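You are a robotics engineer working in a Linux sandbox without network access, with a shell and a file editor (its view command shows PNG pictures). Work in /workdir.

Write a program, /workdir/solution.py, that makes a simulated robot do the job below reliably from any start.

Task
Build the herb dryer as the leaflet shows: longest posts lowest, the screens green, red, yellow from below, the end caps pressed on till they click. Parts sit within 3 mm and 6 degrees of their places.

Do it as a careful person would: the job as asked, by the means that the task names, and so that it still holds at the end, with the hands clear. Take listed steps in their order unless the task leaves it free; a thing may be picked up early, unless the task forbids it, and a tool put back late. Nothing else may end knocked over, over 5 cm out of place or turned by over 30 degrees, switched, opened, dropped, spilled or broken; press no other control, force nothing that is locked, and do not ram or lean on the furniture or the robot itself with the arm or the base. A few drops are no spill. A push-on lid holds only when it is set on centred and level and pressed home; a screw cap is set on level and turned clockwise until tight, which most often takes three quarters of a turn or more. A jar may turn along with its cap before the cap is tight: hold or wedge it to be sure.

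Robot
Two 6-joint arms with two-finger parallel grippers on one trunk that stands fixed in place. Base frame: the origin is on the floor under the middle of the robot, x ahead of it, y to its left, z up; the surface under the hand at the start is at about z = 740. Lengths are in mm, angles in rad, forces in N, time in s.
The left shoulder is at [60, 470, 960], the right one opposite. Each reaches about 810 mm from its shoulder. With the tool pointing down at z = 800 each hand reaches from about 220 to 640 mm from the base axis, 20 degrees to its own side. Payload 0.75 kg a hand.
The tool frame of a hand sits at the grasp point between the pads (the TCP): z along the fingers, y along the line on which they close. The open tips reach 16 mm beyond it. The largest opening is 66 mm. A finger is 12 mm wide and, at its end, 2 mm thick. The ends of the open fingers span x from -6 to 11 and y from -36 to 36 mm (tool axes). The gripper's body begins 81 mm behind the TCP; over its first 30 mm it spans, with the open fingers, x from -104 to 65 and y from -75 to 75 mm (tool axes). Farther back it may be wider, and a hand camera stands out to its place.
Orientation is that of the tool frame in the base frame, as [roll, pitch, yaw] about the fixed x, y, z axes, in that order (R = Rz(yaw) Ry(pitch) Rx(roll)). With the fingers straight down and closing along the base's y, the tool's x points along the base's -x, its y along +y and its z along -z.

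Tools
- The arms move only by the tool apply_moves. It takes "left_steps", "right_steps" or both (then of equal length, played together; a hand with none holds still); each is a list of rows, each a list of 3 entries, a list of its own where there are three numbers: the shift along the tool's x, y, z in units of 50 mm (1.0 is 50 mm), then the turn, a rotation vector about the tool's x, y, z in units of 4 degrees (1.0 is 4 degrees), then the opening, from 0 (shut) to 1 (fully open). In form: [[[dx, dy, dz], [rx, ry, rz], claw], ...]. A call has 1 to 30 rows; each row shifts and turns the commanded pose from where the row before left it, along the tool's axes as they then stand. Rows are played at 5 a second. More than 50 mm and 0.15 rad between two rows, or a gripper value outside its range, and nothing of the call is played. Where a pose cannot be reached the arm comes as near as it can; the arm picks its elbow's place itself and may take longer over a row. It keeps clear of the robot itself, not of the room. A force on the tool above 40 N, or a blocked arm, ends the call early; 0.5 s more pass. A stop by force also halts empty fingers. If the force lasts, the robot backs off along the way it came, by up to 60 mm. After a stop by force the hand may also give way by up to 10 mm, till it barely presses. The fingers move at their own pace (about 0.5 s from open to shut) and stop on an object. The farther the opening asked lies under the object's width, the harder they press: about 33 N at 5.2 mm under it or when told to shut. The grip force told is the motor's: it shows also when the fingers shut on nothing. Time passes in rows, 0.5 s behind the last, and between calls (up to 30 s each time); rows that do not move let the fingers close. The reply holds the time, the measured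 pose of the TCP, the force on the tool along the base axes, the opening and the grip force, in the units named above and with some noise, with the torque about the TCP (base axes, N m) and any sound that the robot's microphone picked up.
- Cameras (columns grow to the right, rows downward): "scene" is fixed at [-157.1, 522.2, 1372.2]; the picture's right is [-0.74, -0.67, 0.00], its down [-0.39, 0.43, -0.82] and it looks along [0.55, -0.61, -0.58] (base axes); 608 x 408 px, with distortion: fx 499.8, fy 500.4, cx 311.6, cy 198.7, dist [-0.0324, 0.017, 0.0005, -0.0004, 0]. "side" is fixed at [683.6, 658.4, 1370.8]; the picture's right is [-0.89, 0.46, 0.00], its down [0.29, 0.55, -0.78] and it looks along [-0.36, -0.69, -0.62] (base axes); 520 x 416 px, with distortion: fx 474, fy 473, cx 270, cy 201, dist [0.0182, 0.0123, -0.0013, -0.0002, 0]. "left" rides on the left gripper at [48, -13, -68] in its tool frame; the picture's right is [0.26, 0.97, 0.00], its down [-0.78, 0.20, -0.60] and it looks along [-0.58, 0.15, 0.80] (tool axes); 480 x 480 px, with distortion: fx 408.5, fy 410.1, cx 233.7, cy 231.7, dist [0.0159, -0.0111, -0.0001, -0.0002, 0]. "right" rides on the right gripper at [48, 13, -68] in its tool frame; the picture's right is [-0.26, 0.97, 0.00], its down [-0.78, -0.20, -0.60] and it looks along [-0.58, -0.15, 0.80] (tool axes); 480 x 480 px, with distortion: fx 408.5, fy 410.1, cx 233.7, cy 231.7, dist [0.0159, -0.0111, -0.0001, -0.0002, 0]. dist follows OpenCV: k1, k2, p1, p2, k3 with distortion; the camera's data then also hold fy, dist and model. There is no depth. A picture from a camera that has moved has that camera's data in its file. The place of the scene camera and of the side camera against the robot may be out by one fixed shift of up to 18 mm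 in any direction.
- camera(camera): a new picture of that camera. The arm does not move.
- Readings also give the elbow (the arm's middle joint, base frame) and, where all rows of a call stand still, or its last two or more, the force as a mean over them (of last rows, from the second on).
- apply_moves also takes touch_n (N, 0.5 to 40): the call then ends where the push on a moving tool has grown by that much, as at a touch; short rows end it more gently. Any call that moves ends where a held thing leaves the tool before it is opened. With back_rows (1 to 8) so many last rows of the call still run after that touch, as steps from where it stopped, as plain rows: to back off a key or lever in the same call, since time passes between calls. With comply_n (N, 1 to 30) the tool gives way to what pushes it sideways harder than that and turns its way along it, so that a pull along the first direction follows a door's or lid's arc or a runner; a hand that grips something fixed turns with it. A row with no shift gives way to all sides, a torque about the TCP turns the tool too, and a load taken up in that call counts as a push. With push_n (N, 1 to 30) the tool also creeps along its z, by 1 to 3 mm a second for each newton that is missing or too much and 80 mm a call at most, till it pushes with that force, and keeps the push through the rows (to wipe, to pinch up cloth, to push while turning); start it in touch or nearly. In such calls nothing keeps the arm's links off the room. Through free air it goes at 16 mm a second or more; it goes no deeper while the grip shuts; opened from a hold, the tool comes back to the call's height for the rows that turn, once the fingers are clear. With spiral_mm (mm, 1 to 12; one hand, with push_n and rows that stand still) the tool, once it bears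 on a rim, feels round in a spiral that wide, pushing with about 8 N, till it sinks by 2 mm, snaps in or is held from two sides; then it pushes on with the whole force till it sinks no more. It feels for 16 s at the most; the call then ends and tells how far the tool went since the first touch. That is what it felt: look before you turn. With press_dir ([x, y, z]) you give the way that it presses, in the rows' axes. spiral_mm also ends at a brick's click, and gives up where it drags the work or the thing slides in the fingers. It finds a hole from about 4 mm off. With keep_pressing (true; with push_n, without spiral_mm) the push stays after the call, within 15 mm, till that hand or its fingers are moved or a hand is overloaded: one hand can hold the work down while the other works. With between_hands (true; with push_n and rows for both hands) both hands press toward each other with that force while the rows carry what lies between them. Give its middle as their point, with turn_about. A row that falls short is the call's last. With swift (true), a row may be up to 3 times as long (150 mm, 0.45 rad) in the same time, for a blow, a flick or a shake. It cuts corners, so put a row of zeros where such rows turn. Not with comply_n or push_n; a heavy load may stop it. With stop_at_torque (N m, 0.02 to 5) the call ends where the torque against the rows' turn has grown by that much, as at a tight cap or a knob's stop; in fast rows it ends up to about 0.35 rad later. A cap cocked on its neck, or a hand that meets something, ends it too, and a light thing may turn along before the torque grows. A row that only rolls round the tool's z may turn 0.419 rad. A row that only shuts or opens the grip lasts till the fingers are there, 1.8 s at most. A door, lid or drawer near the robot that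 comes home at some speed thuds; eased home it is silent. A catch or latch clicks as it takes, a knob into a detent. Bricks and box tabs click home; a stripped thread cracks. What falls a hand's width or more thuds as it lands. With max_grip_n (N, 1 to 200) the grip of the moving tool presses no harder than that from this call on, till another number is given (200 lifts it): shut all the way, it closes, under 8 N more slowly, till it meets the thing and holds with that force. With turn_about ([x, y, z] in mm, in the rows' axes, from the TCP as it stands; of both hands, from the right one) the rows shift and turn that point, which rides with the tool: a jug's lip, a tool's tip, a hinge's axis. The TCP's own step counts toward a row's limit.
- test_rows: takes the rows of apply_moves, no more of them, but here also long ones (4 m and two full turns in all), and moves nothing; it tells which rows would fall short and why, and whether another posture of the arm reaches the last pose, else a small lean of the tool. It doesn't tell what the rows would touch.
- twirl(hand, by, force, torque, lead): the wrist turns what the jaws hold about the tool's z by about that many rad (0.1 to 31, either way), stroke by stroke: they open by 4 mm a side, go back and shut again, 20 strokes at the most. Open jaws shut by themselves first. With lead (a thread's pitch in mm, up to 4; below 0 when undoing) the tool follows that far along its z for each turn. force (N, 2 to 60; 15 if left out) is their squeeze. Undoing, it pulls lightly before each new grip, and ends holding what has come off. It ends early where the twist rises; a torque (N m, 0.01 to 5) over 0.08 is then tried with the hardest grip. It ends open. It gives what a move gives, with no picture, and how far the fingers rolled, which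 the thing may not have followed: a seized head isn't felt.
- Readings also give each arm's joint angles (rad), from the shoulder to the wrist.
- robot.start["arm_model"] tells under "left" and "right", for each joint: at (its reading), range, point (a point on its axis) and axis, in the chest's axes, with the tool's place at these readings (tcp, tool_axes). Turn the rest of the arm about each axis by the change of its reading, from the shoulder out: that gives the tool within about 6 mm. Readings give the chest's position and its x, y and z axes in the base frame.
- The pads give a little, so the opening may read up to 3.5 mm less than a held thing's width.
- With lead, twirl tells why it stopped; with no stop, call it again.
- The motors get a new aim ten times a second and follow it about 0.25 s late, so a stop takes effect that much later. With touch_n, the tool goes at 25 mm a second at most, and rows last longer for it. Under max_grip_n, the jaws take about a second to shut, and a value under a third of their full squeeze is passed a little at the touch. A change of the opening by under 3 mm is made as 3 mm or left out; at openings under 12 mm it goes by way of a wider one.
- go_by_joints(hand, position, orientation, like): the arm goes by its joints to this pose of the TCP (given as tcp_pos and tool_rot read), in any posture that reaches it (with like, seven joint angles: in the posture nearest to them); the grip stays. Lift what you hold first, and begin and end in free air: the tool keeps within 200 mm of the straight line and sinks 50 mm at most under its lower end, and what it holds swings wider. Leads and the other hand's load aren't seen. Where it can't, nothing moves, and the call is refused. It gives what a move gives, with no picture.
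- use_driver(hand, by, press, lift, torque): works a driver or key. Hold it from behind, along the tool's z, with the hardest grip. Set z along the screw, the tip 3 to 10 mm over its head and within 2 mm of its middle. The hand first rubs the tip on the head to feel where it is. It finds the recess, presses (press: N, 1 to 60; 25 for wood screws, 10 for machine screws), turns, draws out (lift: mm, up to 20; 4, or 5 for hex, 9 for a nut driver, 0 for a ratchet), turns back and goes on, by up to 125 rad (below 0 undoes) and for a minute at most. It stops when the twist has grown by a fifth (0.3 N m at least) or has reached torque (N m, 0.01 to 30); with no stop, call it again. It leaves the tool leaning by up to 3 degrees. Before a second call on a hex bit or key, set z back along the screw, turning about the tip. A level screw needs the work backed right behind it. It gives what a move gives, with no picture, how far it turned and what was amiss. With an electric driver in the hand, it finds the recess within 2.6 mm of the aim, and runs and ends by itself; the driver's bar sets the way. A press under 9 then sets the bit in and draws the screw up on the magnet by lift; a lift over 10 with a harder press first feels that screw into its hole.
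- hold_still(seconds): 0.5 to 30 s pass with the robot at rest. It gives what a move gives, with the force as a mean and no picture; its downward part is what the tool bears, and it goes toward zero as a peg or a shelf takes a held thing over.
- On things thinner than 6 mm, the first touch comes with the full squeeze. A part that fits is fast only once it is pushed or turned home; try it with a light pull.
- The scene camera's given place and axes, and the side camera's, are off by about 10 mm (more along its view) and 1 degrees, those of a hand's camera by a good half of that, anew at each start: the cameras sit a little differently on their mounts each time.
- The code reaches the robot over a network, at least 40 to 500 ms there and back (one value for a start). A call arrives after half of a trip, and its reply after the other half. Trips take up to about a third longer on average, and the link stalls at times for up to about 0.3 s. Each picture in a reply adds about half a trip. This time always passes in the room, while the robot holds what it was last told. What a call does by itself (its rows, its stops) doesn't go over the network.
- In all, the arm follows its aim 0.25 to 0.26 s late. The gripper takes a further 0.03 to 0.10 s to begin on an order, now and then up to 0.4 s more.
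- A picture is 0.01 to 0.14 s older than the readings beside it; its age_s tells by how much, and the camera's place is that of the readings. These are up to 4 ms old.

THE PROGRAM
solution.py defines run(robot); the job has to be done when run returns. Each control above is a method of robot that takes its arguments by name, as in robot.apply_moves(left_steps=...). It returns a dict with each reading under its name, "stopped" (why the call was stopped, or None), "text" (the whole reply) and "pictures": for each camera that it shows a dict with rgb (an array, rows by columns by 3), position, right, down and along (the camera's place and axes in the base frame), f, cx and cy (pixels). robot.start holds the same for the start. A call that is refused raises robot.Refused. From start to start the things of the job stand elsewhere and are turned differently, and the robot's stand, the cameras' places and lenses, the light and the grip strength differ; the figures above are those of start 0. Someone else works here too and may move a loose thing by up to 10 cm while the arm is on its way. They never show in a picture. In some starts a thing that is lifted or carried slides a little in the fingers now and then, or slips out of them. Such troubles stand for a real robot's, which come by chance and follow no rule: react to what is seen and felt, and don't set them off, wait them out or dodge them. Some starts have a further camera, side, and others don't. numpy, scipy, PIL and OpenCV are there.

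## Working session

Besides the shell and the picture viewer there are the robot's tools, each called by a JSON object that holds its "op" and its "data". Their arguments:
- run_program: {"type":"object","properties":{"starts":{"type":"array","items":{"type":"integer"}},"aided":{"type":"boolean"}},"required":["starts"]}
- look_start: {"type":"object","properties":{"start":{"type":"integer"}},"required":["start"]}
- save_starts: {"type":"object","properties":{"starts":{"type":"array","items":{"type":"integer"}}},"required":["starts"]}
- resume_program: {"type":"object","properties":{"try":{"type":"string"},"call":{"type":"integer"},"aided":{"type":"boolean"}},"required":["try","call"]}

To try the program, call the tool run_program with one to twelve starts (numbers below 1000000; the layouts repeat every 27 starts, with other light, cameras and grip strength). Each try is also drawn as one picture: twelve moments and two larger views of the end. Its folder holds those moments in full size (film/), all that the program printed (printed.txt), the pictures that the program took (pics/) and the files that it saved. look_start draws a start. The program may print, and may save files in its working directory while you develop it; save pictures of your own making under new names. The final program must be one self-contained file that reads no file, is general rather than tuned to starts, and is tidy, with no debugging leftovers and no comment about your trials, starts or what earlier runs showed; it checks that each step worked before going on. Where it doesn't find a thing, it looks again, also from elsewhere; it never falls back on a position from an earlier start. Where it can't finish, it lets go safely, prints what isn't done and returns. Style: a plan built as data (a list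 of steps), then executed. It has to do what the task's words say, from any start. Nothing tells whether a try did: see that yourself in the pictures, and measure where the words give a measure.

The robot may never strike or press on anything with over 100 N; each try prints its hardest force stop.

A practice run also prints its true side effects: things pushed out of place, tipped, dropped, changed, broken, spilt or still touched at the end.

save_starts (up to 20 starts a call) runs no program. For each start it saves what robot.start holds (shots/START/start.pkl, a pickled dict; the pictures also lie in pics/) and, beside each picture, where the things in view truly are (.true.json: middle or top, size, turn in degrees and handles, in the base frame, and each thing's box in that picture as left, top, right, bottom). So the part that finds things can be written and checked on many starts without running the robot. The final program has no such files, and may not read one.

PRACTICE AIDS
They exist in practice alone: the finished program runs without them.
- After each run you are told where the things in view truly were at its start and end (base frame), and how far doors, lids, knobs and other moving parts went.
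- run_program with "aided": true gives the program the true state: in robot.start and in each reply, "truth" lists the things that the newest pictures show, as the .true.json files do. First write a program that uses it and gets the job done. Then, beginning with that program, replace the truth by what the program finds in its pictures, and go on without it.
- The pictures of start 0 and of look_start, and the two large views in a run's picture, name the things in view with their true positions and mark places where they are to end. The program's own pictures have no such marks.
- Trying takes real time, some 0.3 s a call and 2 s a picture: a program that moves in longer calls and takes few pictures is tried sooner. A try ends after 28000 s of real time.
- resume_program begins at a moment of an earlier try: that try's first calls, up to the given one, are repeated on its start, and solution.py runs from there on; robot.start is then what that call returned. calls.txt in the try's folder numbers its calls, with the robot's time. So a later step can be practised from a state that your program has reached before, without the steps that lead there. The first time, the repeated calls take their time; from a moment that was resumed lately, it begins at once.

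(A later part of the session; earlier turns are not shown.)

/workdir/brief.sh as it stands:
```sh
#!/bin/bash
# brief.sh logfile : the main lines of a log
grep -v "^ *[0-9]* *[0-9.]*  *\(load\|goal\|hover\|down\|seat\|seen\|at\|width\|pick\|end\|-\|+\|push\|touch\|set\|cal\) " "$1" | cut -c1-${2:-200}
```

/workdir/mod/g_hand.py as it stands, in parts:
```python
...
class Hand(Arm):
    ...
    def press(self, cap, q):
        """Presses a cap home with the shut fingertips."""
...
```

{"op": "run_program", "data": {"starts": [33,38,41,44,49,50,51,29], "aided": true}}

```text
start 33: the program ran to its end; ended at 1405 s after 924 calls; force stops 0; side effects: none; picture: runs/016_start33/film.png
truly, at the start (base frame, mm): long post middle [640.0, 138.0, 794.0], turned -90.0 degrees; long post middle [560.0, -170.0, 794.0], turned -90.0 degrees; long post middle [480.0, 190.0, 794.0], turned -90.0 degrees; long post middle [560.0, -118.0, 794.0], turned -90.0 degrees; green drying screen middle [460.0, 315.0, 769.0], turned -90.0 degrees; medium post middle [748.0, -304.0, 750.0], turned -82.0 degrees; medium post middle [352.0, 108.0, 775.0], turned 174.0 degrees; medium post middle [726.0, -205.0, 775.0], turned 159.0 degrees; medium post middle [402.0, 208.0, 787.0], turned -4.0 degrees; red drying screen middle [610.0, -295.0, 769.0], turned -90.0 degrees; short post middle [693.0, -140.0, 784.0], turned -40.0 degrees; short post middle [718.0, 242.0, 772.0], turned 140.0 degrees; short post middle [392.0, -182.0, 784.0], turned 46.0 degrees; short post middle [597.0, 202.0, 784.0], turned 100.0 degrees; yellow drying screen middle [610.0, 315.0, 769.0], turned -90.0 degrees; muslin cover middle [460.0, -295.0, 773.0], turned -90.0 degrees
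truly, at the end (base frame, mm): long post middle [606.0, 80.0, 814.0], turned -97.0 degrees; long post middle [514.0, -60.0, 814.0], turned -80.0 degrees; long post middle [514.0, 80.0, 814.0], turned -98.0 degrees; long post middle [606.0, -60.0, 814.0], turned -40.0 degrees; green drying screen middle [560.0, 10.0, 837.0], turned -90.0 degrees; medium post middle [514.0, -60.0, 881.0], turned -152.0 degrees; medium post middle [606.0, 80.0, 881.0], turned -69.0 degrees; medium post middle [606.0, -60.0, 881.0], turned 177.0 degrees; medium post middle [514.0, 80.0, 881.0], turned -8.0 degrees; red drying screen middle [560.0, 10.0, 897.0], turned -90.0 degrees; short post middle [605.0, -60.0, 938.0], turned -32.0 degrees; short post middle [606.0, 80.0, 938.0], turned 126.0 degrees; short post middle [514.0, -60.0, 938.0], turned 33.0 degrees; short post middle [514.0, 80.0, 938.0], turned 151.0 degrees; yellow drying screen middle [560.0, 10.0, 943.0], turned -90.0 degrees; muslin cover middle [560.0, 10.0, 965.0], turned -90.0 degrees
fit medium post: the medium post is not where it was seen
done 29 of 29

start 38: the program ran to its end; ended at 2976 s after 1594 calls; force stops 0; side effects: none; picture: runs/016_start38/film.png
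truly, at the start (base frame, mm): long post middle [540.0, 38.0, 794.0], turned -90.0 degrees; long post middle [460.0, -270.0, 794.0], turned -90.0 degrees; long post middle [380.0, 90.0, 794.0], turned -90.0 degrees; long post middle [460.0, -218.0, 794.0], turned -90.0 degrees; green drying screen middle [360.0, 215.0, 769.0], turned -90.0 degrees; medium post middle [596.0, -285.0, 787.0], turned 50.0 degrees; medium post middle [571.0, 100.0, 787.0], turned -105.0 degrees; medium post middle [508.0, -251.0, 787.0], turned -166.0 degrees; medium post middle [641.0, 194.0, 750.0], turned -91.0 degrees; red drying screen middle [510.0, -395.0, 769.0], turned -90.0 degrees; short post middle [289.0, -171.0, 784.0], turned -43.0 degrees; short post middle [294.0, 61.0, 784.0], turned -98.0 degrees; short post middle [305.0, -275.0, 784.0], turned 47.0 degrees; short post middle [648.0, 108.0, 750.0], turned 89.0 degrees; yellow drying screen middle [510.0, 215.0, 769.0], turned -90.0 degrees; muslin cover middle [360.0, -395.0, 773.0], turned -90.0 degrees
truly, at the end (base frame, mm): long post middle [506.0, -20.0, 814.0], turned -101.0 degrees; long post middle [415.0, -160.0, 814.0], turned -81.0 degrees; long post middle [414.0, -20.0, 814.0], turned -99.0 degrees; long post middle [507.0, -160.0, 814.0], turned -118.0 degrees; green drying screen middle [460.0, -91.0, 837.0], turned -90.0 degrees; medium post middle [506.0, -20.0, 881.0], turned 79.0 degrees; medium post middle [414.0, -20.0, 881.0], turned -126.0 degrees; medium post middle [506.0, -160.0, 881.0], turned -154.0 degrees; medium post middle [415.0, -160.0, 881.0], turned 111.0 degrees; red drying screen middle [461.0, -90.0, 897.0], turned -90.0 degrees; short post middle [506.0, -161.0, 938.0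], turned -56.0 degrees; short post middle [507.0, -20.0, 938.0], turned -116.0 degrees; short post middle [414.0, -20.0, 938.0], turned 60.0 degrees; short post middle [265.0, -83.0, 762.0], turned 52.0 degrees; yellow drying screen middle [510.0, 215.0, 769.0], turned -90.0 degrees; muslin cover middle [360.0, -395.0, 773.0], turned -90.0 degrees
survey: the right arm finds no way: it found no way there; nothing moved
survey: the left arm finds no way: it found no way there; nothing moved
fit medium post: the medium post does not sit in its place
fit medium post: the left arm fell short
fit short post: the right arm fell short
fit short post: the right arm fell short
fit short post: the left arm fell short
fit short post: the right arm finds no way: it found no way there; nothing moved
fit short post: the right arm fell short
fit short post: the right arm fell short
fit short post: the right arm finds no way: it found no way there; nothing moved
fit short post: the right arm fell short
fit short post: the right arm fell short
done 17 of 29

start 41: the program ran to its end; ended at 1435 s after 986 calls; force stops 0; side effects: none; picture: runs/016_start41/film.png
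truly, at the start (base frame, mm): long post middle [540.0, 138.0, 794.0], turned -90.0 degrees; long post middle [460.0, -170.0, 794.0], turned -90.0 degrees; long post middle [380.0, 190.0, 794.0], turned -90.0 degrees; long post middle [460.0, -118.0, 794.0], turned -90.0 degrees; green drying screen middle [360.0, 315.0, 769.0], turned -90.0 degrees; medium post middle [496.0, -151.0, 787.0], turned 66.0 degrees; medium post middle [652.0, 348.0, 750.0], turned 84.0 degrees; medium post middle [325.0, -117.0, 787.0], turned -165.0 degrees; medium post middle [289.0, 169.0, 787.0], turned 100.0 degrees; red drying screen middle [510.0, -295.0, 769.0], turned -90.0 degrees; short post middle [646.0, -232.0, 750.0], turned -91.0 degrees; short post middle [501.0, 157.0, 784.0], turned -140.0 degrees; short post middle [595.0, -273.0, 784.0], turned 50.0 degrees; short post middle [276.0, 256.0, 784.0], turned 163.0 degrees; yellow drying screen middle [510.0, 315.0, 769.0], turned -90.0 degrees; muslin cover middle [360.0, -295.0, 773.0], turned -90.0 degrees
truly, at the end (base frame, mm): long post middle [506.0, 80.0, 814.0], turned -96.0 degrees; long post middle [506.0, -60.0, 814.0], turned -86.0 degrees; long post middle [414.0, 80.0, 814.0], turned -99.0 degrees; long post middle [414.0, -60.0, 814.0], turned -49.0 degrees; green drying screen middle [459.0, 10.0, 837.0], turned -90.0 degrees; medium post middle [506.0, -61.0, 881.0], turned 73.0 degrees; medium post middle [414.0, -60.0, 881.0], turned 86.0 degrees; medium post middle [506.0, 80.0, 881.0], turned -142.0 degrees; medium post middle [414.0, 80.0, 881.0], turned 109.0 degrees; red drying screen middle [460.0, 10.0, 897.0], turned -90.0 degrees; short post middle [413.0, -61.0, 938.0], turned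 -28.0 degrees; short post middle [506.0, 79.0, 938.0], turned -151.0 degrees; short post middle [505.0, -61.0, 938.0], turned 56.0 degrees; short post middle [414.0, 80.0, 938.0], turned 164.0 degrees; yellow drying screen middle [460.0, 9.0, 943.0], turned -90.0 degrees; muslin cover middle [459.0, 9.0, 965.0], turned -90.0 degrees
fit yellow screen: the yellow screen does not sit in its place
press end cap: an end cap did not click
done 29 of 29

start 44: the program ran to its end; ended at 5570 s after 3741 calls; force stops 0; side effects: none; picture: runs/016_start44/film.png
truly, at the start (base frame, mm): long post middle [590.0, 88.0, 794.0], turned -90.0 degrees; long post middle [510.0, -220.0, 794.0], turned -90.0 degrees; long post middle [430.0, 140.0, 794.0], turned -90.0 degrees; long post middle [510.0, -168.0, 794.0], turned -90.0 degrees; green drying screen middle [410.0, 265.0, 769.0], turned -90.0 degrees; medium post middle [698.0, -299.0, 750.0], turned -87.0 degrees; medium post middle [371.0, 80.0, 787.0], turned -59.0 degrees; medium post middle [332.0, -138.0, 787.0], turned 176.0 degrees; medium post middle [632.0, 135.0, 787.0], turned -92.0 degrees; red drying screen middle [560.0, -345.0, 769.0], turned -90.0 degrees; short post middle [644.0, -274.0, 784.0], turned -15.0 degrees; short post middle [535.0, 159.0, 784.0], turned 164.0 degrees; short post middle [622.0, -227.0, 784.0], turned 110.0 degrees; short post middle [340.0, 137.0, 784.0], turned -29.0 degrees; yellow drying screen middle [560.0, 265.0, 769.0], turned -90.0 degrees; muslin cover middle [410.0, -345.0, 773.0], turned -90.0 degrees
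truly, at the end (base frame, mm): long post middle [555.0, 29.0, 814.0], turned -101.0 degrees; long post middle [556.0, -116.0, 815.0], turned -86.0 degrees; long post middle [464.0, 30.0, 814.0], turned -93.0 degrees; long post middle [464.0, -117.0, 815.0], turned -80.0 degrees; green drying screen middle [509.0, -52.0, 851.0], turned -90.0 degrees; medium post middle [495.0, -228.0, 762.0], turned -165.0 degrees; medium post middle [546.0, -233.0, 762.0], turned -52.0 degrees; medium post middle [481.0, -86.0, 849.0], turned -168.0 degrees; medium post middle [585.0, -104.0, 762.0], turned 3.0 degrees; red drying screen middle [560.0, -345.0, 769.0], turned -90.0 degrees; short post middle [346.0, 35.0, 784.0], turned -8.0 degrees; short post middle [535.0, 159.0, 784.0], turned 164.0 degrees; short post middle [622.0, -227.0, 784.0], turned 110.0 degrees; short post middle [340.0, 137.0, 784.0], turned -29.0 degrees; yellow drying screen middle [560.0, 265.0, 769.0], turned -90.0 degrees; muslin cover middle [410.0, -345.0, 773.0], turned -90.0 degrees
fit medium post: the short post is not where it was seen
fit medium post: the medium post does not sit in its place
survey: the left arm finds no way: it found no way there; nothing moved
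fit green screen: no green screen is to be seen
survey: the right arm finds no way: it found no way there; nothing moved
fit long post: no long post is to be seen
survey: the left arm finds no way: it found no way there; nothing moved
fit long post: no long post is to be seen
fit long post: no long post is to be seen
fit long post: no long post is to be seen
survey: the left arm finds no way: it found no way there; nothing moved
survey: the right arm finds no way: it found no way there; nothing moved
done 5 of 29

start 49: the program ran to its end; ended at 1273 s after 893 calls; force stops 0; side effects: none; picture: runs/016_start49/film.png
truly, at the start (base frame, mm): long post middle [540.0, 38.0, 794.0], turned -90.0 degrees; long post middle [460.0, -270.0, 794.0], turned -90.0 degrees; long post middle [380.0, 90.0, 794.0], turned -90.0 degrees; long post middle [460.0, -218.0, 794.0], turned -90.0 degrees; green drying screen middle [360.0, 215.0, 769.0], turned -90.0 degrees; medium post middle [505.0, -215.0, 787.0], turned -97.0 degrees; medium post middle [599.0, 173.0, 787.0], turned -2.0 degrees; medium post middle [283.0, -238.0, 787.0], turned -99.0 degrees; medium post middle [644.0, 68.0, 750.0], turned -93.0 degrees; red drying screen middle [510.0, -395.0, 769.0], turned -90.0 degrees; short post middle [553.0, -288.0, 784.0], turned -33.0 degrees; short post middle [517.0, 105.0, 784.0], turned 175.0 degrees; short post middle [416.0, -237.0, 784.0], turned 12.0 degrees; short post middle [273.0, -11.0, 784.0], turned 70.0 degrees; yellow drying screen middle [510.0, 215.0, 769.0], turned -90.0 degrees; muslin cover middle [360.0, -395.0, 773.0], turned -90.0 degrees
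truly, at the end (base frame, mm): long post middle [506.0, -19.0, 814.0], turned -102.0 degrees; long post middle [506.0, -160.0, 814.0], turned -99.0 degrees; long post middle [414.0, -20.0, 814.0], turned -94.0 degrees; long post middle [414.0, -160.0, 814.0], turned -88.0 degrees; green drying screen middle [460.0, -89.0, 837.0], turned -90.0 degrees; medium post middle [506.0, -160.0, 881.0], turned -133.0 degrees; medium post middle [505.0, -20.0, 881.0], turned -20.0 degrees; medium post middle [413.0, -20.0, 881.0], turned -99.0 degrees; medium post middle [414.0, -160.0, 881.0], turned 165.0 degrees; red drying screen middle [459.0, -90.0, 897.0], turned -90.0 degrees; short post middle [505.0, -19.0, 938.0], turned -4.0 degrees; short post middle [413.0, -20.0, 938.0], turned -158.0 degrees; short post middle [414.0, -160.0, 938.0], turned 21.0 degrees; short post middle [506.0, -159.0, 938.0], turned 24.0 degrees; yellow drying screen middle [459.0, -90.0, 943.0], turned -90.0 degrees; muslin cover middle [459.0, -90.0, 965.0], turned -90.0 degrees
press end cap: an end cap did not click
done 29 of 29

start 50: the program ran to its end; ended at 1368 s after 999 calls; force stops 0; side effects: none; picture: runs/016_start50/film.png
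truly, at the start (base frame, mm): long post middle [590.0, -12.0, 794.0], turned -90.0 degrees; long post middle [510.0, -320.0, 794.0], turned -90.0 degrees; long post middle [430.0, 40.0, 794.0], turned -90.0 degrees; long post middle [510.0, -268.0, 794.0], turned -90.0 degrees; green drying screen middle [410.0, 165.0, 769.0], turned -90.0 degrees; medium post middle [652.0, -465.0, 787.0], turned -55.0 degrees; medium post middle [644.0, 6.0, 787.0], turned 109.0 degrees; medium post middle [357.0, -328.0, 787.0], turned 103.0 degrees; medium post middle [651.0, 137.0, 787.0], turned 58.0 degrees; red drying screen middle [560.0, -445.0, 769.0], turned -90.0 degrees; short post middle [343.0, -225.0, 784.0], turned -62.0 degrees; short post middle [325.0, 182.0, 784.0], turned -7.0 degrees; short post middle [648.0, -286.0, 784.0], turned 141.0 degrees; short post middle [669.0, -37.0, 772.0], turned 38.0 degrees; yellow drying screen middle [560.0, 165.0, 769.0], turned -90.0 degrees; muslin cover middle [410.0, -445.0, 773.0], turned -90.0 degrees
truly, at the end (base frame, mm): long post middle [556.0, -70.0, 814.0], turned -85.0 degrees; long post middle [464.0, -210.0, 814.0], turned -79.0 degrees; long post middle [464.0, -70.0, 814.0], turned -102.0 degrees; long post middle [556.0, -210.0, 814.0], turned -125.0 degrees; green drying screen middle [510.0, -140.0, 837.0], turned -90.0 degrees; medium post middle [556.0, -211.0, 881.0], turned -24.0 degrees; medium post middle [556.0, -70.0, 881.0], turned 99.0 degrees; medium post middle [464.0, -210.0, 881.0], turned 109.0 degrees; medium post middle [464.0, -70.0, 881.0], turned 38.0 degrees; red drying screen middle [510.0, -140.0, 897.0], turned -90.0 degrees; short post middle [463.0, -210.0, 938.0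], turned -72.0 degrees; short post middle [556.0, -71.0, 938.0], turned -39.0 degrees; short post middle [555.0, -211.0, 938.0], turned 148.0 degrees; short post middle [464.0, -70.0, 938.0], turned 39.0 degrees; yellow drying screen middle [509.0, -140.0, 943.0], turned -90.0 degrees; muslin cover middle [509.0, -140.0, 965.0], turned -90.0 degrees
press end cap: an end cap did not click
press end cap: an end cap did not click
press end cap: an end cap did not click
done 29 of 29

start 51: the program ran to its end; ended at 1438 s after 897 calls; force stops 0; side effects: none; picture: runs/016_start51/film.png
truly, at the start (base frame, mm): long post middle [540.0, -12.0, 794.0], turned -90.0 degrees; long post middle [460.0, -320.0, 794.0], turned -90.0 degrees; long post middle [380.0, 40.0, 794.0], turned -90.0 degrees; long post middle [460.0, -268.0, 794.0], turned -90.0 degrees; green drying screen middle [360.0, 165.0, 769.0], turned -90.0 degrees; medium post middle [597.0, -333.0, 787.0], turned -94.0 degrees; medium post middle [305.0, -28.0, 787.0], turned 174.0 degrees; medium post middle [417.0, -308.0, 787.0], turned 154.0 degrees; medium post middle [641.0, 85.0, 750.0], turned 88.0 degrees; red drying screen middle [510.0, -445.0, 769.0], turned -90.0 degrees; short post middle [306.0, -314.0, 784.0], turned 132.0 degrees; short post middle [326.0, 17.0, 784.0], turned 52.0 degrees; short post middle [358.0, -296.0, 784.0], turned -106.0 degrees; short post middle [274.0, 176.0, 784.0], turned 6.0 degrees; yellow drying screen middle [510.0, 165.0, 769.0], turned -90.0 degrees; muslin cover middle [360.0, -445.0, 773.0], turned -90.0 degrees
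truly, at the end (base frame, mm): long post middle [506.0, -70.0, 814.0], turned -85.0 degrees; long post middle [414.0, -210.0, 814.0], turned -69.0 degrees; long post middle [414.0, -70.0, 814.0], turned -91.0 degrees; long post middle [506.0, -210.0, 814.0], turned -133.0 degrees; green drying screen middle [460.0, -141.0, 837.0], turned -90.0 degrees; medium post middle [506.0, -71.0, 881.0], turned -63.0 degrees; medium post middle [506.0, -211.0, 881.0], turned 142.0 degrees; medium post middle [414.0, -71.0, 881.0], turned 179.0 degrees; medium post middle [414.0, -211.0, 881.0], turned 123.0 degrees; red drying screen middle [460.0, -141.0, 897.0], turned -90.0 degrees; short post middle [414.0, -211.0, 938.0], turned 137.0 degrees; short post middle [413.0, -71.0, 938.0], turned 40.0 degrees; short post middle [506.0, -211.0, 938.0], turned -107.0 degrees; short post middle [506.0, -71.0, 938.0], turned -27.0 degrees; yellow drying screen middle [459.0, -141.0, 943.0], turned -90.0 degrees; muslin cover middle [459.0, -141.0, 965.0], turned -90.0 degrees
press end cap: an end cap did not click
done 29 of 29

start 29: the program ran to its end; ended at 1315 s after 860 calls; force stops 0; side effects: none; picture: runs/016_start29/film.png
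truly, at the start (base frame, mm): long post middle [590.0, -12.0, 794.0], turned -90.0 degrees; long post middle [510.0, -320.0, 794.0], turned -90.0 degrees; long post middle [430.0, 40.0, 794.0], turned -90.0 degrees; long post middle [510.0, -268.0, 794.0], turned -90.0 degrees; green drying screen middle [410.0, 165.0, 769.0], turned -90.0 degrees; medium post middle [352.0, -256.0, 787.0], turned -18.0 degrees; medium post middle [322.0, 38.0, 787.0], turned 113.0 degrees; medium post middle [639.0, -278.0, 787.0], turned -51.0 degrees; medium post middle [323.0, 116.0, 787.0], turned -38.0 degrees; red drying screen middle [560.0, -445.0, 769.0], turned -90.0 degrees; short post middle [360.0, -302.0, 784.0], turned 104.0 degrees; short post middle [554.0, 34.0, 784.0], turned 171.0 degrees; short post middle [553.0, -320.0, 784.0], turned -152.0 degrees; short post middle [320.0, -64.0, 784.0], turned -107.0 degrees; yellow drying screen middle [560.0, 165.0, 769.0], turned -90.0 degrees; muslin cover middle [410.0, -445.0, 773.0], turned -90.0 degrees
truly, at the end (base frame, mm): long post middle [556.0, -70.0, 814.0], turned -102.0 degrees; long post middle [464.0, -210.0, 814.0], turned -75.0 degrees; long post middle [464.0, -70.0, 814.0], turned -96.0 degrees; long post middle [556.0, -210.0, 814.0], turned -126.0 degrees; green drying screen middle [510.0, -140.0, 837.0], turned -90.0 degrees; medium post middle [464.0, -210.0, 881.0], turned -74.0 degrees; medium post middle [465.0, -70.0, 881.0], turned 95.0 degrees; medium post middle [556.0, -210.0, 881.0], turned -61.0 degrees; medium post middle [556.0, -70.0, 881.0], turned -60.0 degrees; red drying screen middle [510.0, -140.0, 897.0], turned -91.0 degrees; short post middle [464.0, -210.0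, 938.0], turned 112.0 degrees; short post middle [465.0, -69.0, 938.0], turned 124.0 degrees; short post middle [556.0, -210.0, 938.0], turned -159.0 degrees; short post middle [556.0, -70.0, 938.0], turned -152.0 degrees; yellow drying screen middle [510.0, -140.0, 943.0], turned -90.0 degrees; muslin cover middle [510.0, -140.0, 965.0], turned -90.0 degrees
fit short post: the short post does not sit in its place
done 29 of 29
```

```bash
cd /workdir
./brief.sh runs/016_start38/log.txt 250 | grep -v " views \| guess " | cut -c1-260 | sed -n 1,60p
```

```text
   5    6.8 plate left (480, 0) 453.73 -91.39 [ 0.   0.  -0.6]
  99  165.8 mat 0.95 [ -0.    0.    0.  -25.2  -0.4 -20.5]
  99  165.8 dryer 0.89 [-0.   0.   0.   0.2  0.2  0.1]
 119  233.2 TROUBLE the right arm finds no way: it found no way there; nothing moved
 161  302.6 dryer 0.87 [-0.   0.   0.   0.1 -0.2 -0.5]
 229  466.6 TROUBLE the left arm finds no way: it found no way there; nothing moved
 271  531.3 dryer 0.89 [ 0.  -0.   0.   0.7 -0.4  0.1]
 404  823.8 == long post left cost 5.76 [535.4  35.9 793.5] up [ 0. -0.  1.] to [500.5 -21.9 772. ] [0. 0. 1.] tilt 30 [ 0.   0.  51.9] 38.00 [-0.7  0.9  1.1 -0.   0.6 -0. ] [-0.8  0.9  1.  -0.1  0.7  0.1]
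 431  893.9 == long post right cost 5.36 [ 453.3 -220.5  794. ] up [0. 0. 1.] to [ 499.  -161.9  772. ] [0. 0. 1.] tilt 10 [ 2.4  0.  51.5] 38.00 [ 0.5  0.6  1.6  0.1  0.8 -0.7] [ 0.6  0.7  1.3  0.   1.  -0.1]
 461  952.7 == long post left cost 5.46 [375.6  89.6 794. ] up [0. 0. 1.] to [408.5 -20.9 772. ] [0. 0. 1.] tilt 20 [ 1.2  0.  51.8] 38.00 [-0.9  0.5  1.8  0.1  0.5 -0.2] [-0.9  0.8  1.2 -0.   0.8 -0.1]
 491 1006.9 == long post right cost 4.96 [ 452.8 -272.5  793.5] up [-0.  0.  1.] to [ 407.  -160.9  772. ] [0. 0. 1.] tilt 10 [ 2.4  0.  51.5] 38.00 [ 0.5  0.5  1.8 -0.   0.7 -0. ] [ 0.7  0.5  1.7 -0.   0.8  0.1]
 521 1054.0 == green screen left cost 9.84 [356.5 215.3 769.9] up [ 0. -0.  1.] to [453.7 -91.4 828. ] [0. 0. 1.] tilt 30 [-51.    1.   22.9] 30 [-0.5  0.3  2.3 -1.3  0.5  2.1] [-0.9  1.   0.8 -0.4  1.   0.8]
 555 1106.2 == medium post right cost 5.78 [ 588.4 -289.   786.7] up [0. 0. 1.] to [500.5 -21.9 846. ] [0. 0. 1.] tilt 30 [ 0.   0.  37.9] 38.00 [ 0.3  0.7  1.5  0.1  0.4 -0.2] [ 0.8  0.8  1.1  0.1  0.8 -0.1]
 582 1160.9 == medium post right cost 5.11 [ 501.  -254.   786.7] up [0. 0. 1.] to [ 499.  -161.9  846. ] [0. 0. 1.] tilt 10 [ 2.4  0.  37.5] 38.00 [ 0.5  0.7  1.5 -0.   0.8 -0. ] [ 0.6  0.6  1.2  0.   1.1 -0.1]
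 612 1214.5 == medium post left cost 5.52 [567.1  97.8 786.1] up [-0. -0.  1.] to [408.5 -20.9 846. ] [0. 0. 1.] tilt 20 [ 1.2  0.  37.8] 38.00 [-0.6  1.   1.   0.   0.9 -0.1] [-0.9  0.7  1.1 -0.   1.  -0.1]
 643 1265.7 relay 52.16
 643 1265.7 == medium post left cost 52.16 [644.2 105.7 748. ] up [1. 0. 0.] to [284.1  10.4 761.6] [1.  0.2 0. ] tilt 125 [-12.2   0.   10.7] 38.00 [-0.7  1.1  0.8  0.5  0.8 -1. ] [-1.3  0.8  1.4  0.7  1.  -2. ]
 667 1309.9 == medium post left cost 13.98 [318.4  15.3 761.6] up [1.  0.2 0. ] to [ 407.  -160.9  846. ] [0. 0. 1.] tilt 70 [-10.6   0.   31.1] 38.00 [-0.9  0.9  1.1 -0.4  1.3  2.1] [-1.2  1.   1.   1.5  0.7  1.3]
 699 1365.3 TROUBLE the medium post does not sit in its place
 756 1456.7 dryer 0.87 [ 0.   0.   0.   0.4 -0.1  0.4]
 773 1514.8 relay 24.60
 773 1514.8 == medium post left cost 24.60 [635.8 191.8 749.3] up [ 1. -0.  0.] to [280.2 119.2 761.5] [ 1.  -0.2  0. ] tilt 120 [-9.1  0.  21.7] 38.00 [-0.5  1.   1.1  0.4  0.6  2.3] [-1.1  0.5  2.   1.   0.5  1.3]
 797 1562.1 TROUBLE the left arm fell short
 852 1648.7 dryer 0.90 [ 0.   0.   0.   0.5 -0.1  0.6]
 852 1648.7   gone medium post 0.48 432.04 [317.7 108.3 761.5]
 863 1673.4 == medium post left cost 9.68 [321.1 122.9 763.7] up [ 1.  -0.2  0. ] to [ 407.  -160.9  846. ] [0. 0. 1.] tilt 50 [-5.4  0.  45.1] 38.00 [-0.7  1.   1.1 -0.4  1.7 -0.4] [-1.   0.9  0.9 -0.   0.4 -0. ]
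 896 1729.6 == red screen right cost 8.14 [ 501.6 -398.1  768.7] up [-0.  0.  1.] to [453.7 -91.4 888. ] [0. 0. 1.] tilt 0 [-51.    3.5  20.5] 30 [ 0.2  0.5  1.8 -0.   0.8 -1.3] [ 0.8  0.6  1.1 -0.   1.4 -0.7]
 928 1782.1 == short post right cost 8.82 [259.5 -83.  762.4] up [-0.8  0.6  0. ] to [500.5 -21.9 906. ] [0. 0. 1.] tilt 30 [-8.   0.  23.9] 38.00 [ 1.4  1.   1.4 -0.9  1.5  2.5] [0.7 0.7 1.  0.3 1.  2.5]
 936 1813.3 TROUBLE the right arm fell short
 991 1900.1 dryer 0.89 [ 0.   0.   0.   0.5 -0.1 -0. ]
 991 1900.1 == short post right cost 10.34 [258.7 -83.5 761.8] up [-0.8  0.6 -0. ] to [500.5 -21.9 906. ] [0. 0. 1.] tilt 30 [-8.   0.  23.9] 38.00 [ 1.4  1.   1.4 -0.9  1.5  2.5] [0.7 0.7 1.  0.3 1.  2.5]
 996 1930.9 TROUBLE the right arm fell short
1051 2018.4 dryer 0.85 [ 0.   0.   0.   0.8 -0.   0.1]
1051 2018.4 == short post left cost 10.08 [259.6 -83.  761.7] up [-0.8  0.6 -0. ] to [500.5 -21.9 906. ] [0. 0. 1.] tilt 30 [-8.   0.  23.9] 38.00 [-1.4  0.9  1.6 -1.3 -0.7  0.8] [-0.9  0.8  0.8  0.2  1.   2.7]
1059 2055.4 TROUBLE the left arm fell short
1116 2144.3 dryer 0.88 [-0.   0.   0.   0.7 -0.4 -0.2]
1116 2144.3 == short post right cost 10.01 [259.3 -83.3 761.8] up [-0.8  0.6 -0. ] to [500.5 -21.9 906. ] [0. 0. 1.] tilt 50 [-5.4  0.  26.1] 38.00 [ 1.3  0.8  1.5 -0.7  1.3 -0.8] [ 0.8  0.5  1.4  0.3  0.3 -0.4]
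1119 2173.6 TROUBLE the right arm finds no way: it found no way there; nothing moved
1176 2262.6 dryer 0.89 [ 0.   0.   0.   0.6  0.1 -0. ]
1176 2262.6 == short post right cost 6.70 [289.1  61.9 783.9] up [0. 0. 1.] to [500.5 -21.9 906. ] [0. 0. 1.] tilt 30 [-2.   0.  32.4] 38.00 [ 1.1  0.7  1.5  0.1  0.4 -0.1] [ 0.8  0.7  1.   0.1  0.9 -0.1]
1204 2326.5 == short post right cost 5.77 [ 282.1 -171.2  784. ] up [-0.  0.  1.] to [ 499.  -161.9  906. ] [0. 0. 1.] tilt 10 [ 2.4  0.  28.5] 38.00 [ 0.9  0.4  2.1 -0.   0.5  0. ] [ 0.6  0.6  1.1  0.   1.3 -0.1]
1250 2406.9 == short post right cost 6.20 [ 297.3 -275.8  783.5] up [-0.  0.  1.] to [408.5 -20.9 906. ] [0. 0. 1.] tilt 10 [ 2.4  0.  28.5] 38.00 [ 0.7  0.3  2.3 -0.1  0.4  0.1] [ 0.9  0.7  0.9 -0.   1.4  0.1]
1278 2460.0 == short post right cost 8.94 [258.7 -82.8 761.8] up [-0.8  0.6 -0. ] to [ 407.  -160.9  906. ] [0. 0. 1.] tilt 30 [-8.   0.  23.9] 38.00 [ 1.4  1.   1.4 -0.9  1.5  2.5] [0.5 0.5 1.4 0.5 1.4 1.3]
1284 2473.7 TROUBLE the right arm fell short
1339 2558.2 dryer 0.87 [0.  0.  0.  0.7 0.1 0.6]
1339 2558.2 == short post right cost 9.40 [259.  -82.7 761.8] up [-0.8  0.6 -0. ] to [ 407.  -160.9  906. ] [0. 0. 1.] tilt 30 [-8.   0.  23.9] 38.00 [ 1.4  1.   1.4 -0.9  1.6  2.5] [0.5 0.5 1.4 0.5 1.4 1.3]
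1344 2575.6 TROUBLE the right arm fell short
1396 2656.3 dryer 0.87 [ 0.   0.   0.   0.4 -0.3  0.2]
1396 2656.3 == short post right cost 9.87 [258.8 -83.  761.9] up [-0.8  0.6 -0. ] to [ 407.  -160.9  906. ] [0. 0. 1.] tilt 50 [-5.4  0.  26.1] 38.00 [ 1.3  0.8  1.5 -0.7  1.3 -0.7] [ 0.4  0.5  1.5  0.9  1.4 -2. ]
1399 2672.2 TROUBLE the right arm finds no way: it found no way there; nothing moved
1455 2757.4 dryer 0.88 [ 0.   0.   0.   0.6 -0.1  0.3]
1455 2757.4 == short post right cost 10.12 [259.  -82.9 761.3] up [-0.8  0.6  0. ] to [ 407.  -160.9  906. ] [0. 0. 1.] tilt 30 [-8.   0.  28.9] 38.00 [ 1.4  1.   1.4 -0.9  1.6  2.5] [0.5 0.5 1.4 0.5 1.5 1.3]
1460 2774.8 TROUBLE the right arm fell short
1514 2862.8 dryer 0.88 [ 0.   0.   0.   0.6 -0.6  0.5]
1514 2862.8 == short post right cost 9.10 [259.6 -83.3 761.9] up [-0.8  0.6 -0. ] to [ 407.  -160.9  906. ] [0. 0. 1.] tilt 30 [-8.   0.  23.9] 38.00 [ 1.4  1.   1.4 -0.9  1.5  2.5] [0.5 0.5 1.4 0.5 1.4 1.3]
1519 2880.0 TROUBLE the right arm fell short
1571 2958.0 dryer 0.88 [ 0.   0.  -0.   0.5 -0.3  0.6]
```

View /workdir/runs/016_start50/film.png

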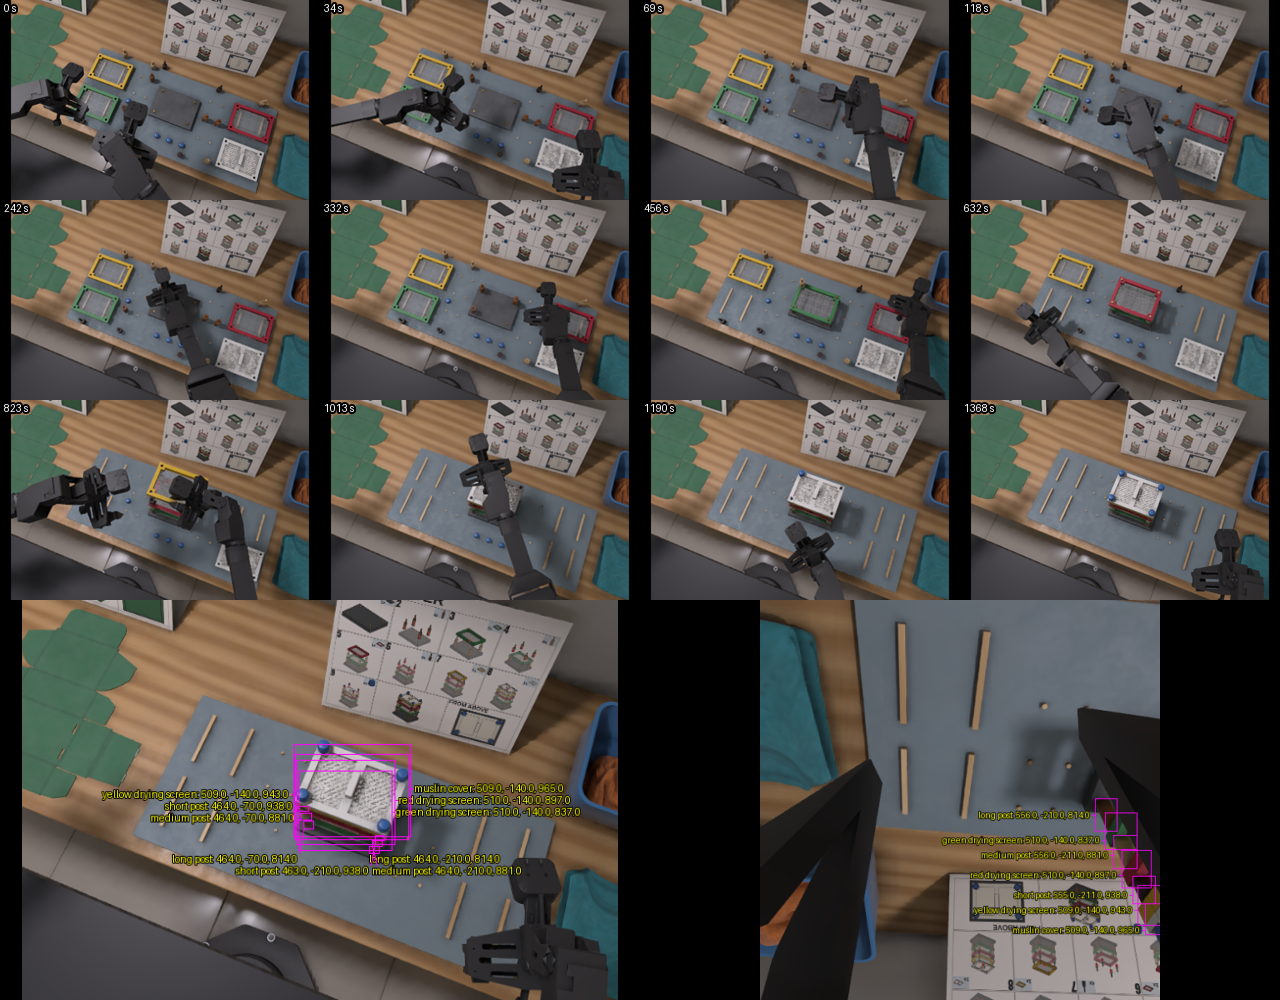

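```bash
cd /workdir; ls; wc -l mod/*.py
```

```text
G.pkl
ba.py
ba2.py
ba3.py
brief.sh
build.sh
cache
cal.pkl
cal.py
cl.py
clutter.npy
edit.py
exp
fing.py
fit1.py
fit2.py
fr1.py
fr2.py
geo.py
geo2.py
inh.py
jl.py
lay.py
lib.py
mock.py
mod
mont.py
old_mod_ctx2
old_mod_ctx3
old_mod_ctx4
p1.pkl
p2.pkl
pics
replay.py
runs
see.py
shots
solution.py
src
start0
sv.py
t1.py
t10.py
t11.py
t12.py
t13.py
t14.py
t15.py
t16.py
t17.py
t2.py
t20.py
t21.py
t22.py
t23.py
t24.py
t25.py
t3.py
t4.py
t5.py
t6.py
t7.py
t8.py
t9.py
tcache.py
tcal.py
tcal2.py
tdet.py
tdiag.py
tfeat.py
tplan.py
tseat.py
up.py
v
   139 mod/a_geom.py
   112 mod/a_shapes.py
   189 mod/b_kit.py
   174 mod/c_arm.py
   170 mod/d_vision.py
   149 mod/d_xcalib.py
    84 mod/e_plan.py
   306 mod/f_site.py
   283 mod/g_hand.py
   144 mod/h_choose.py
   274 mod/i_job.py
     8 mod/z_main.py
  2032 total
```

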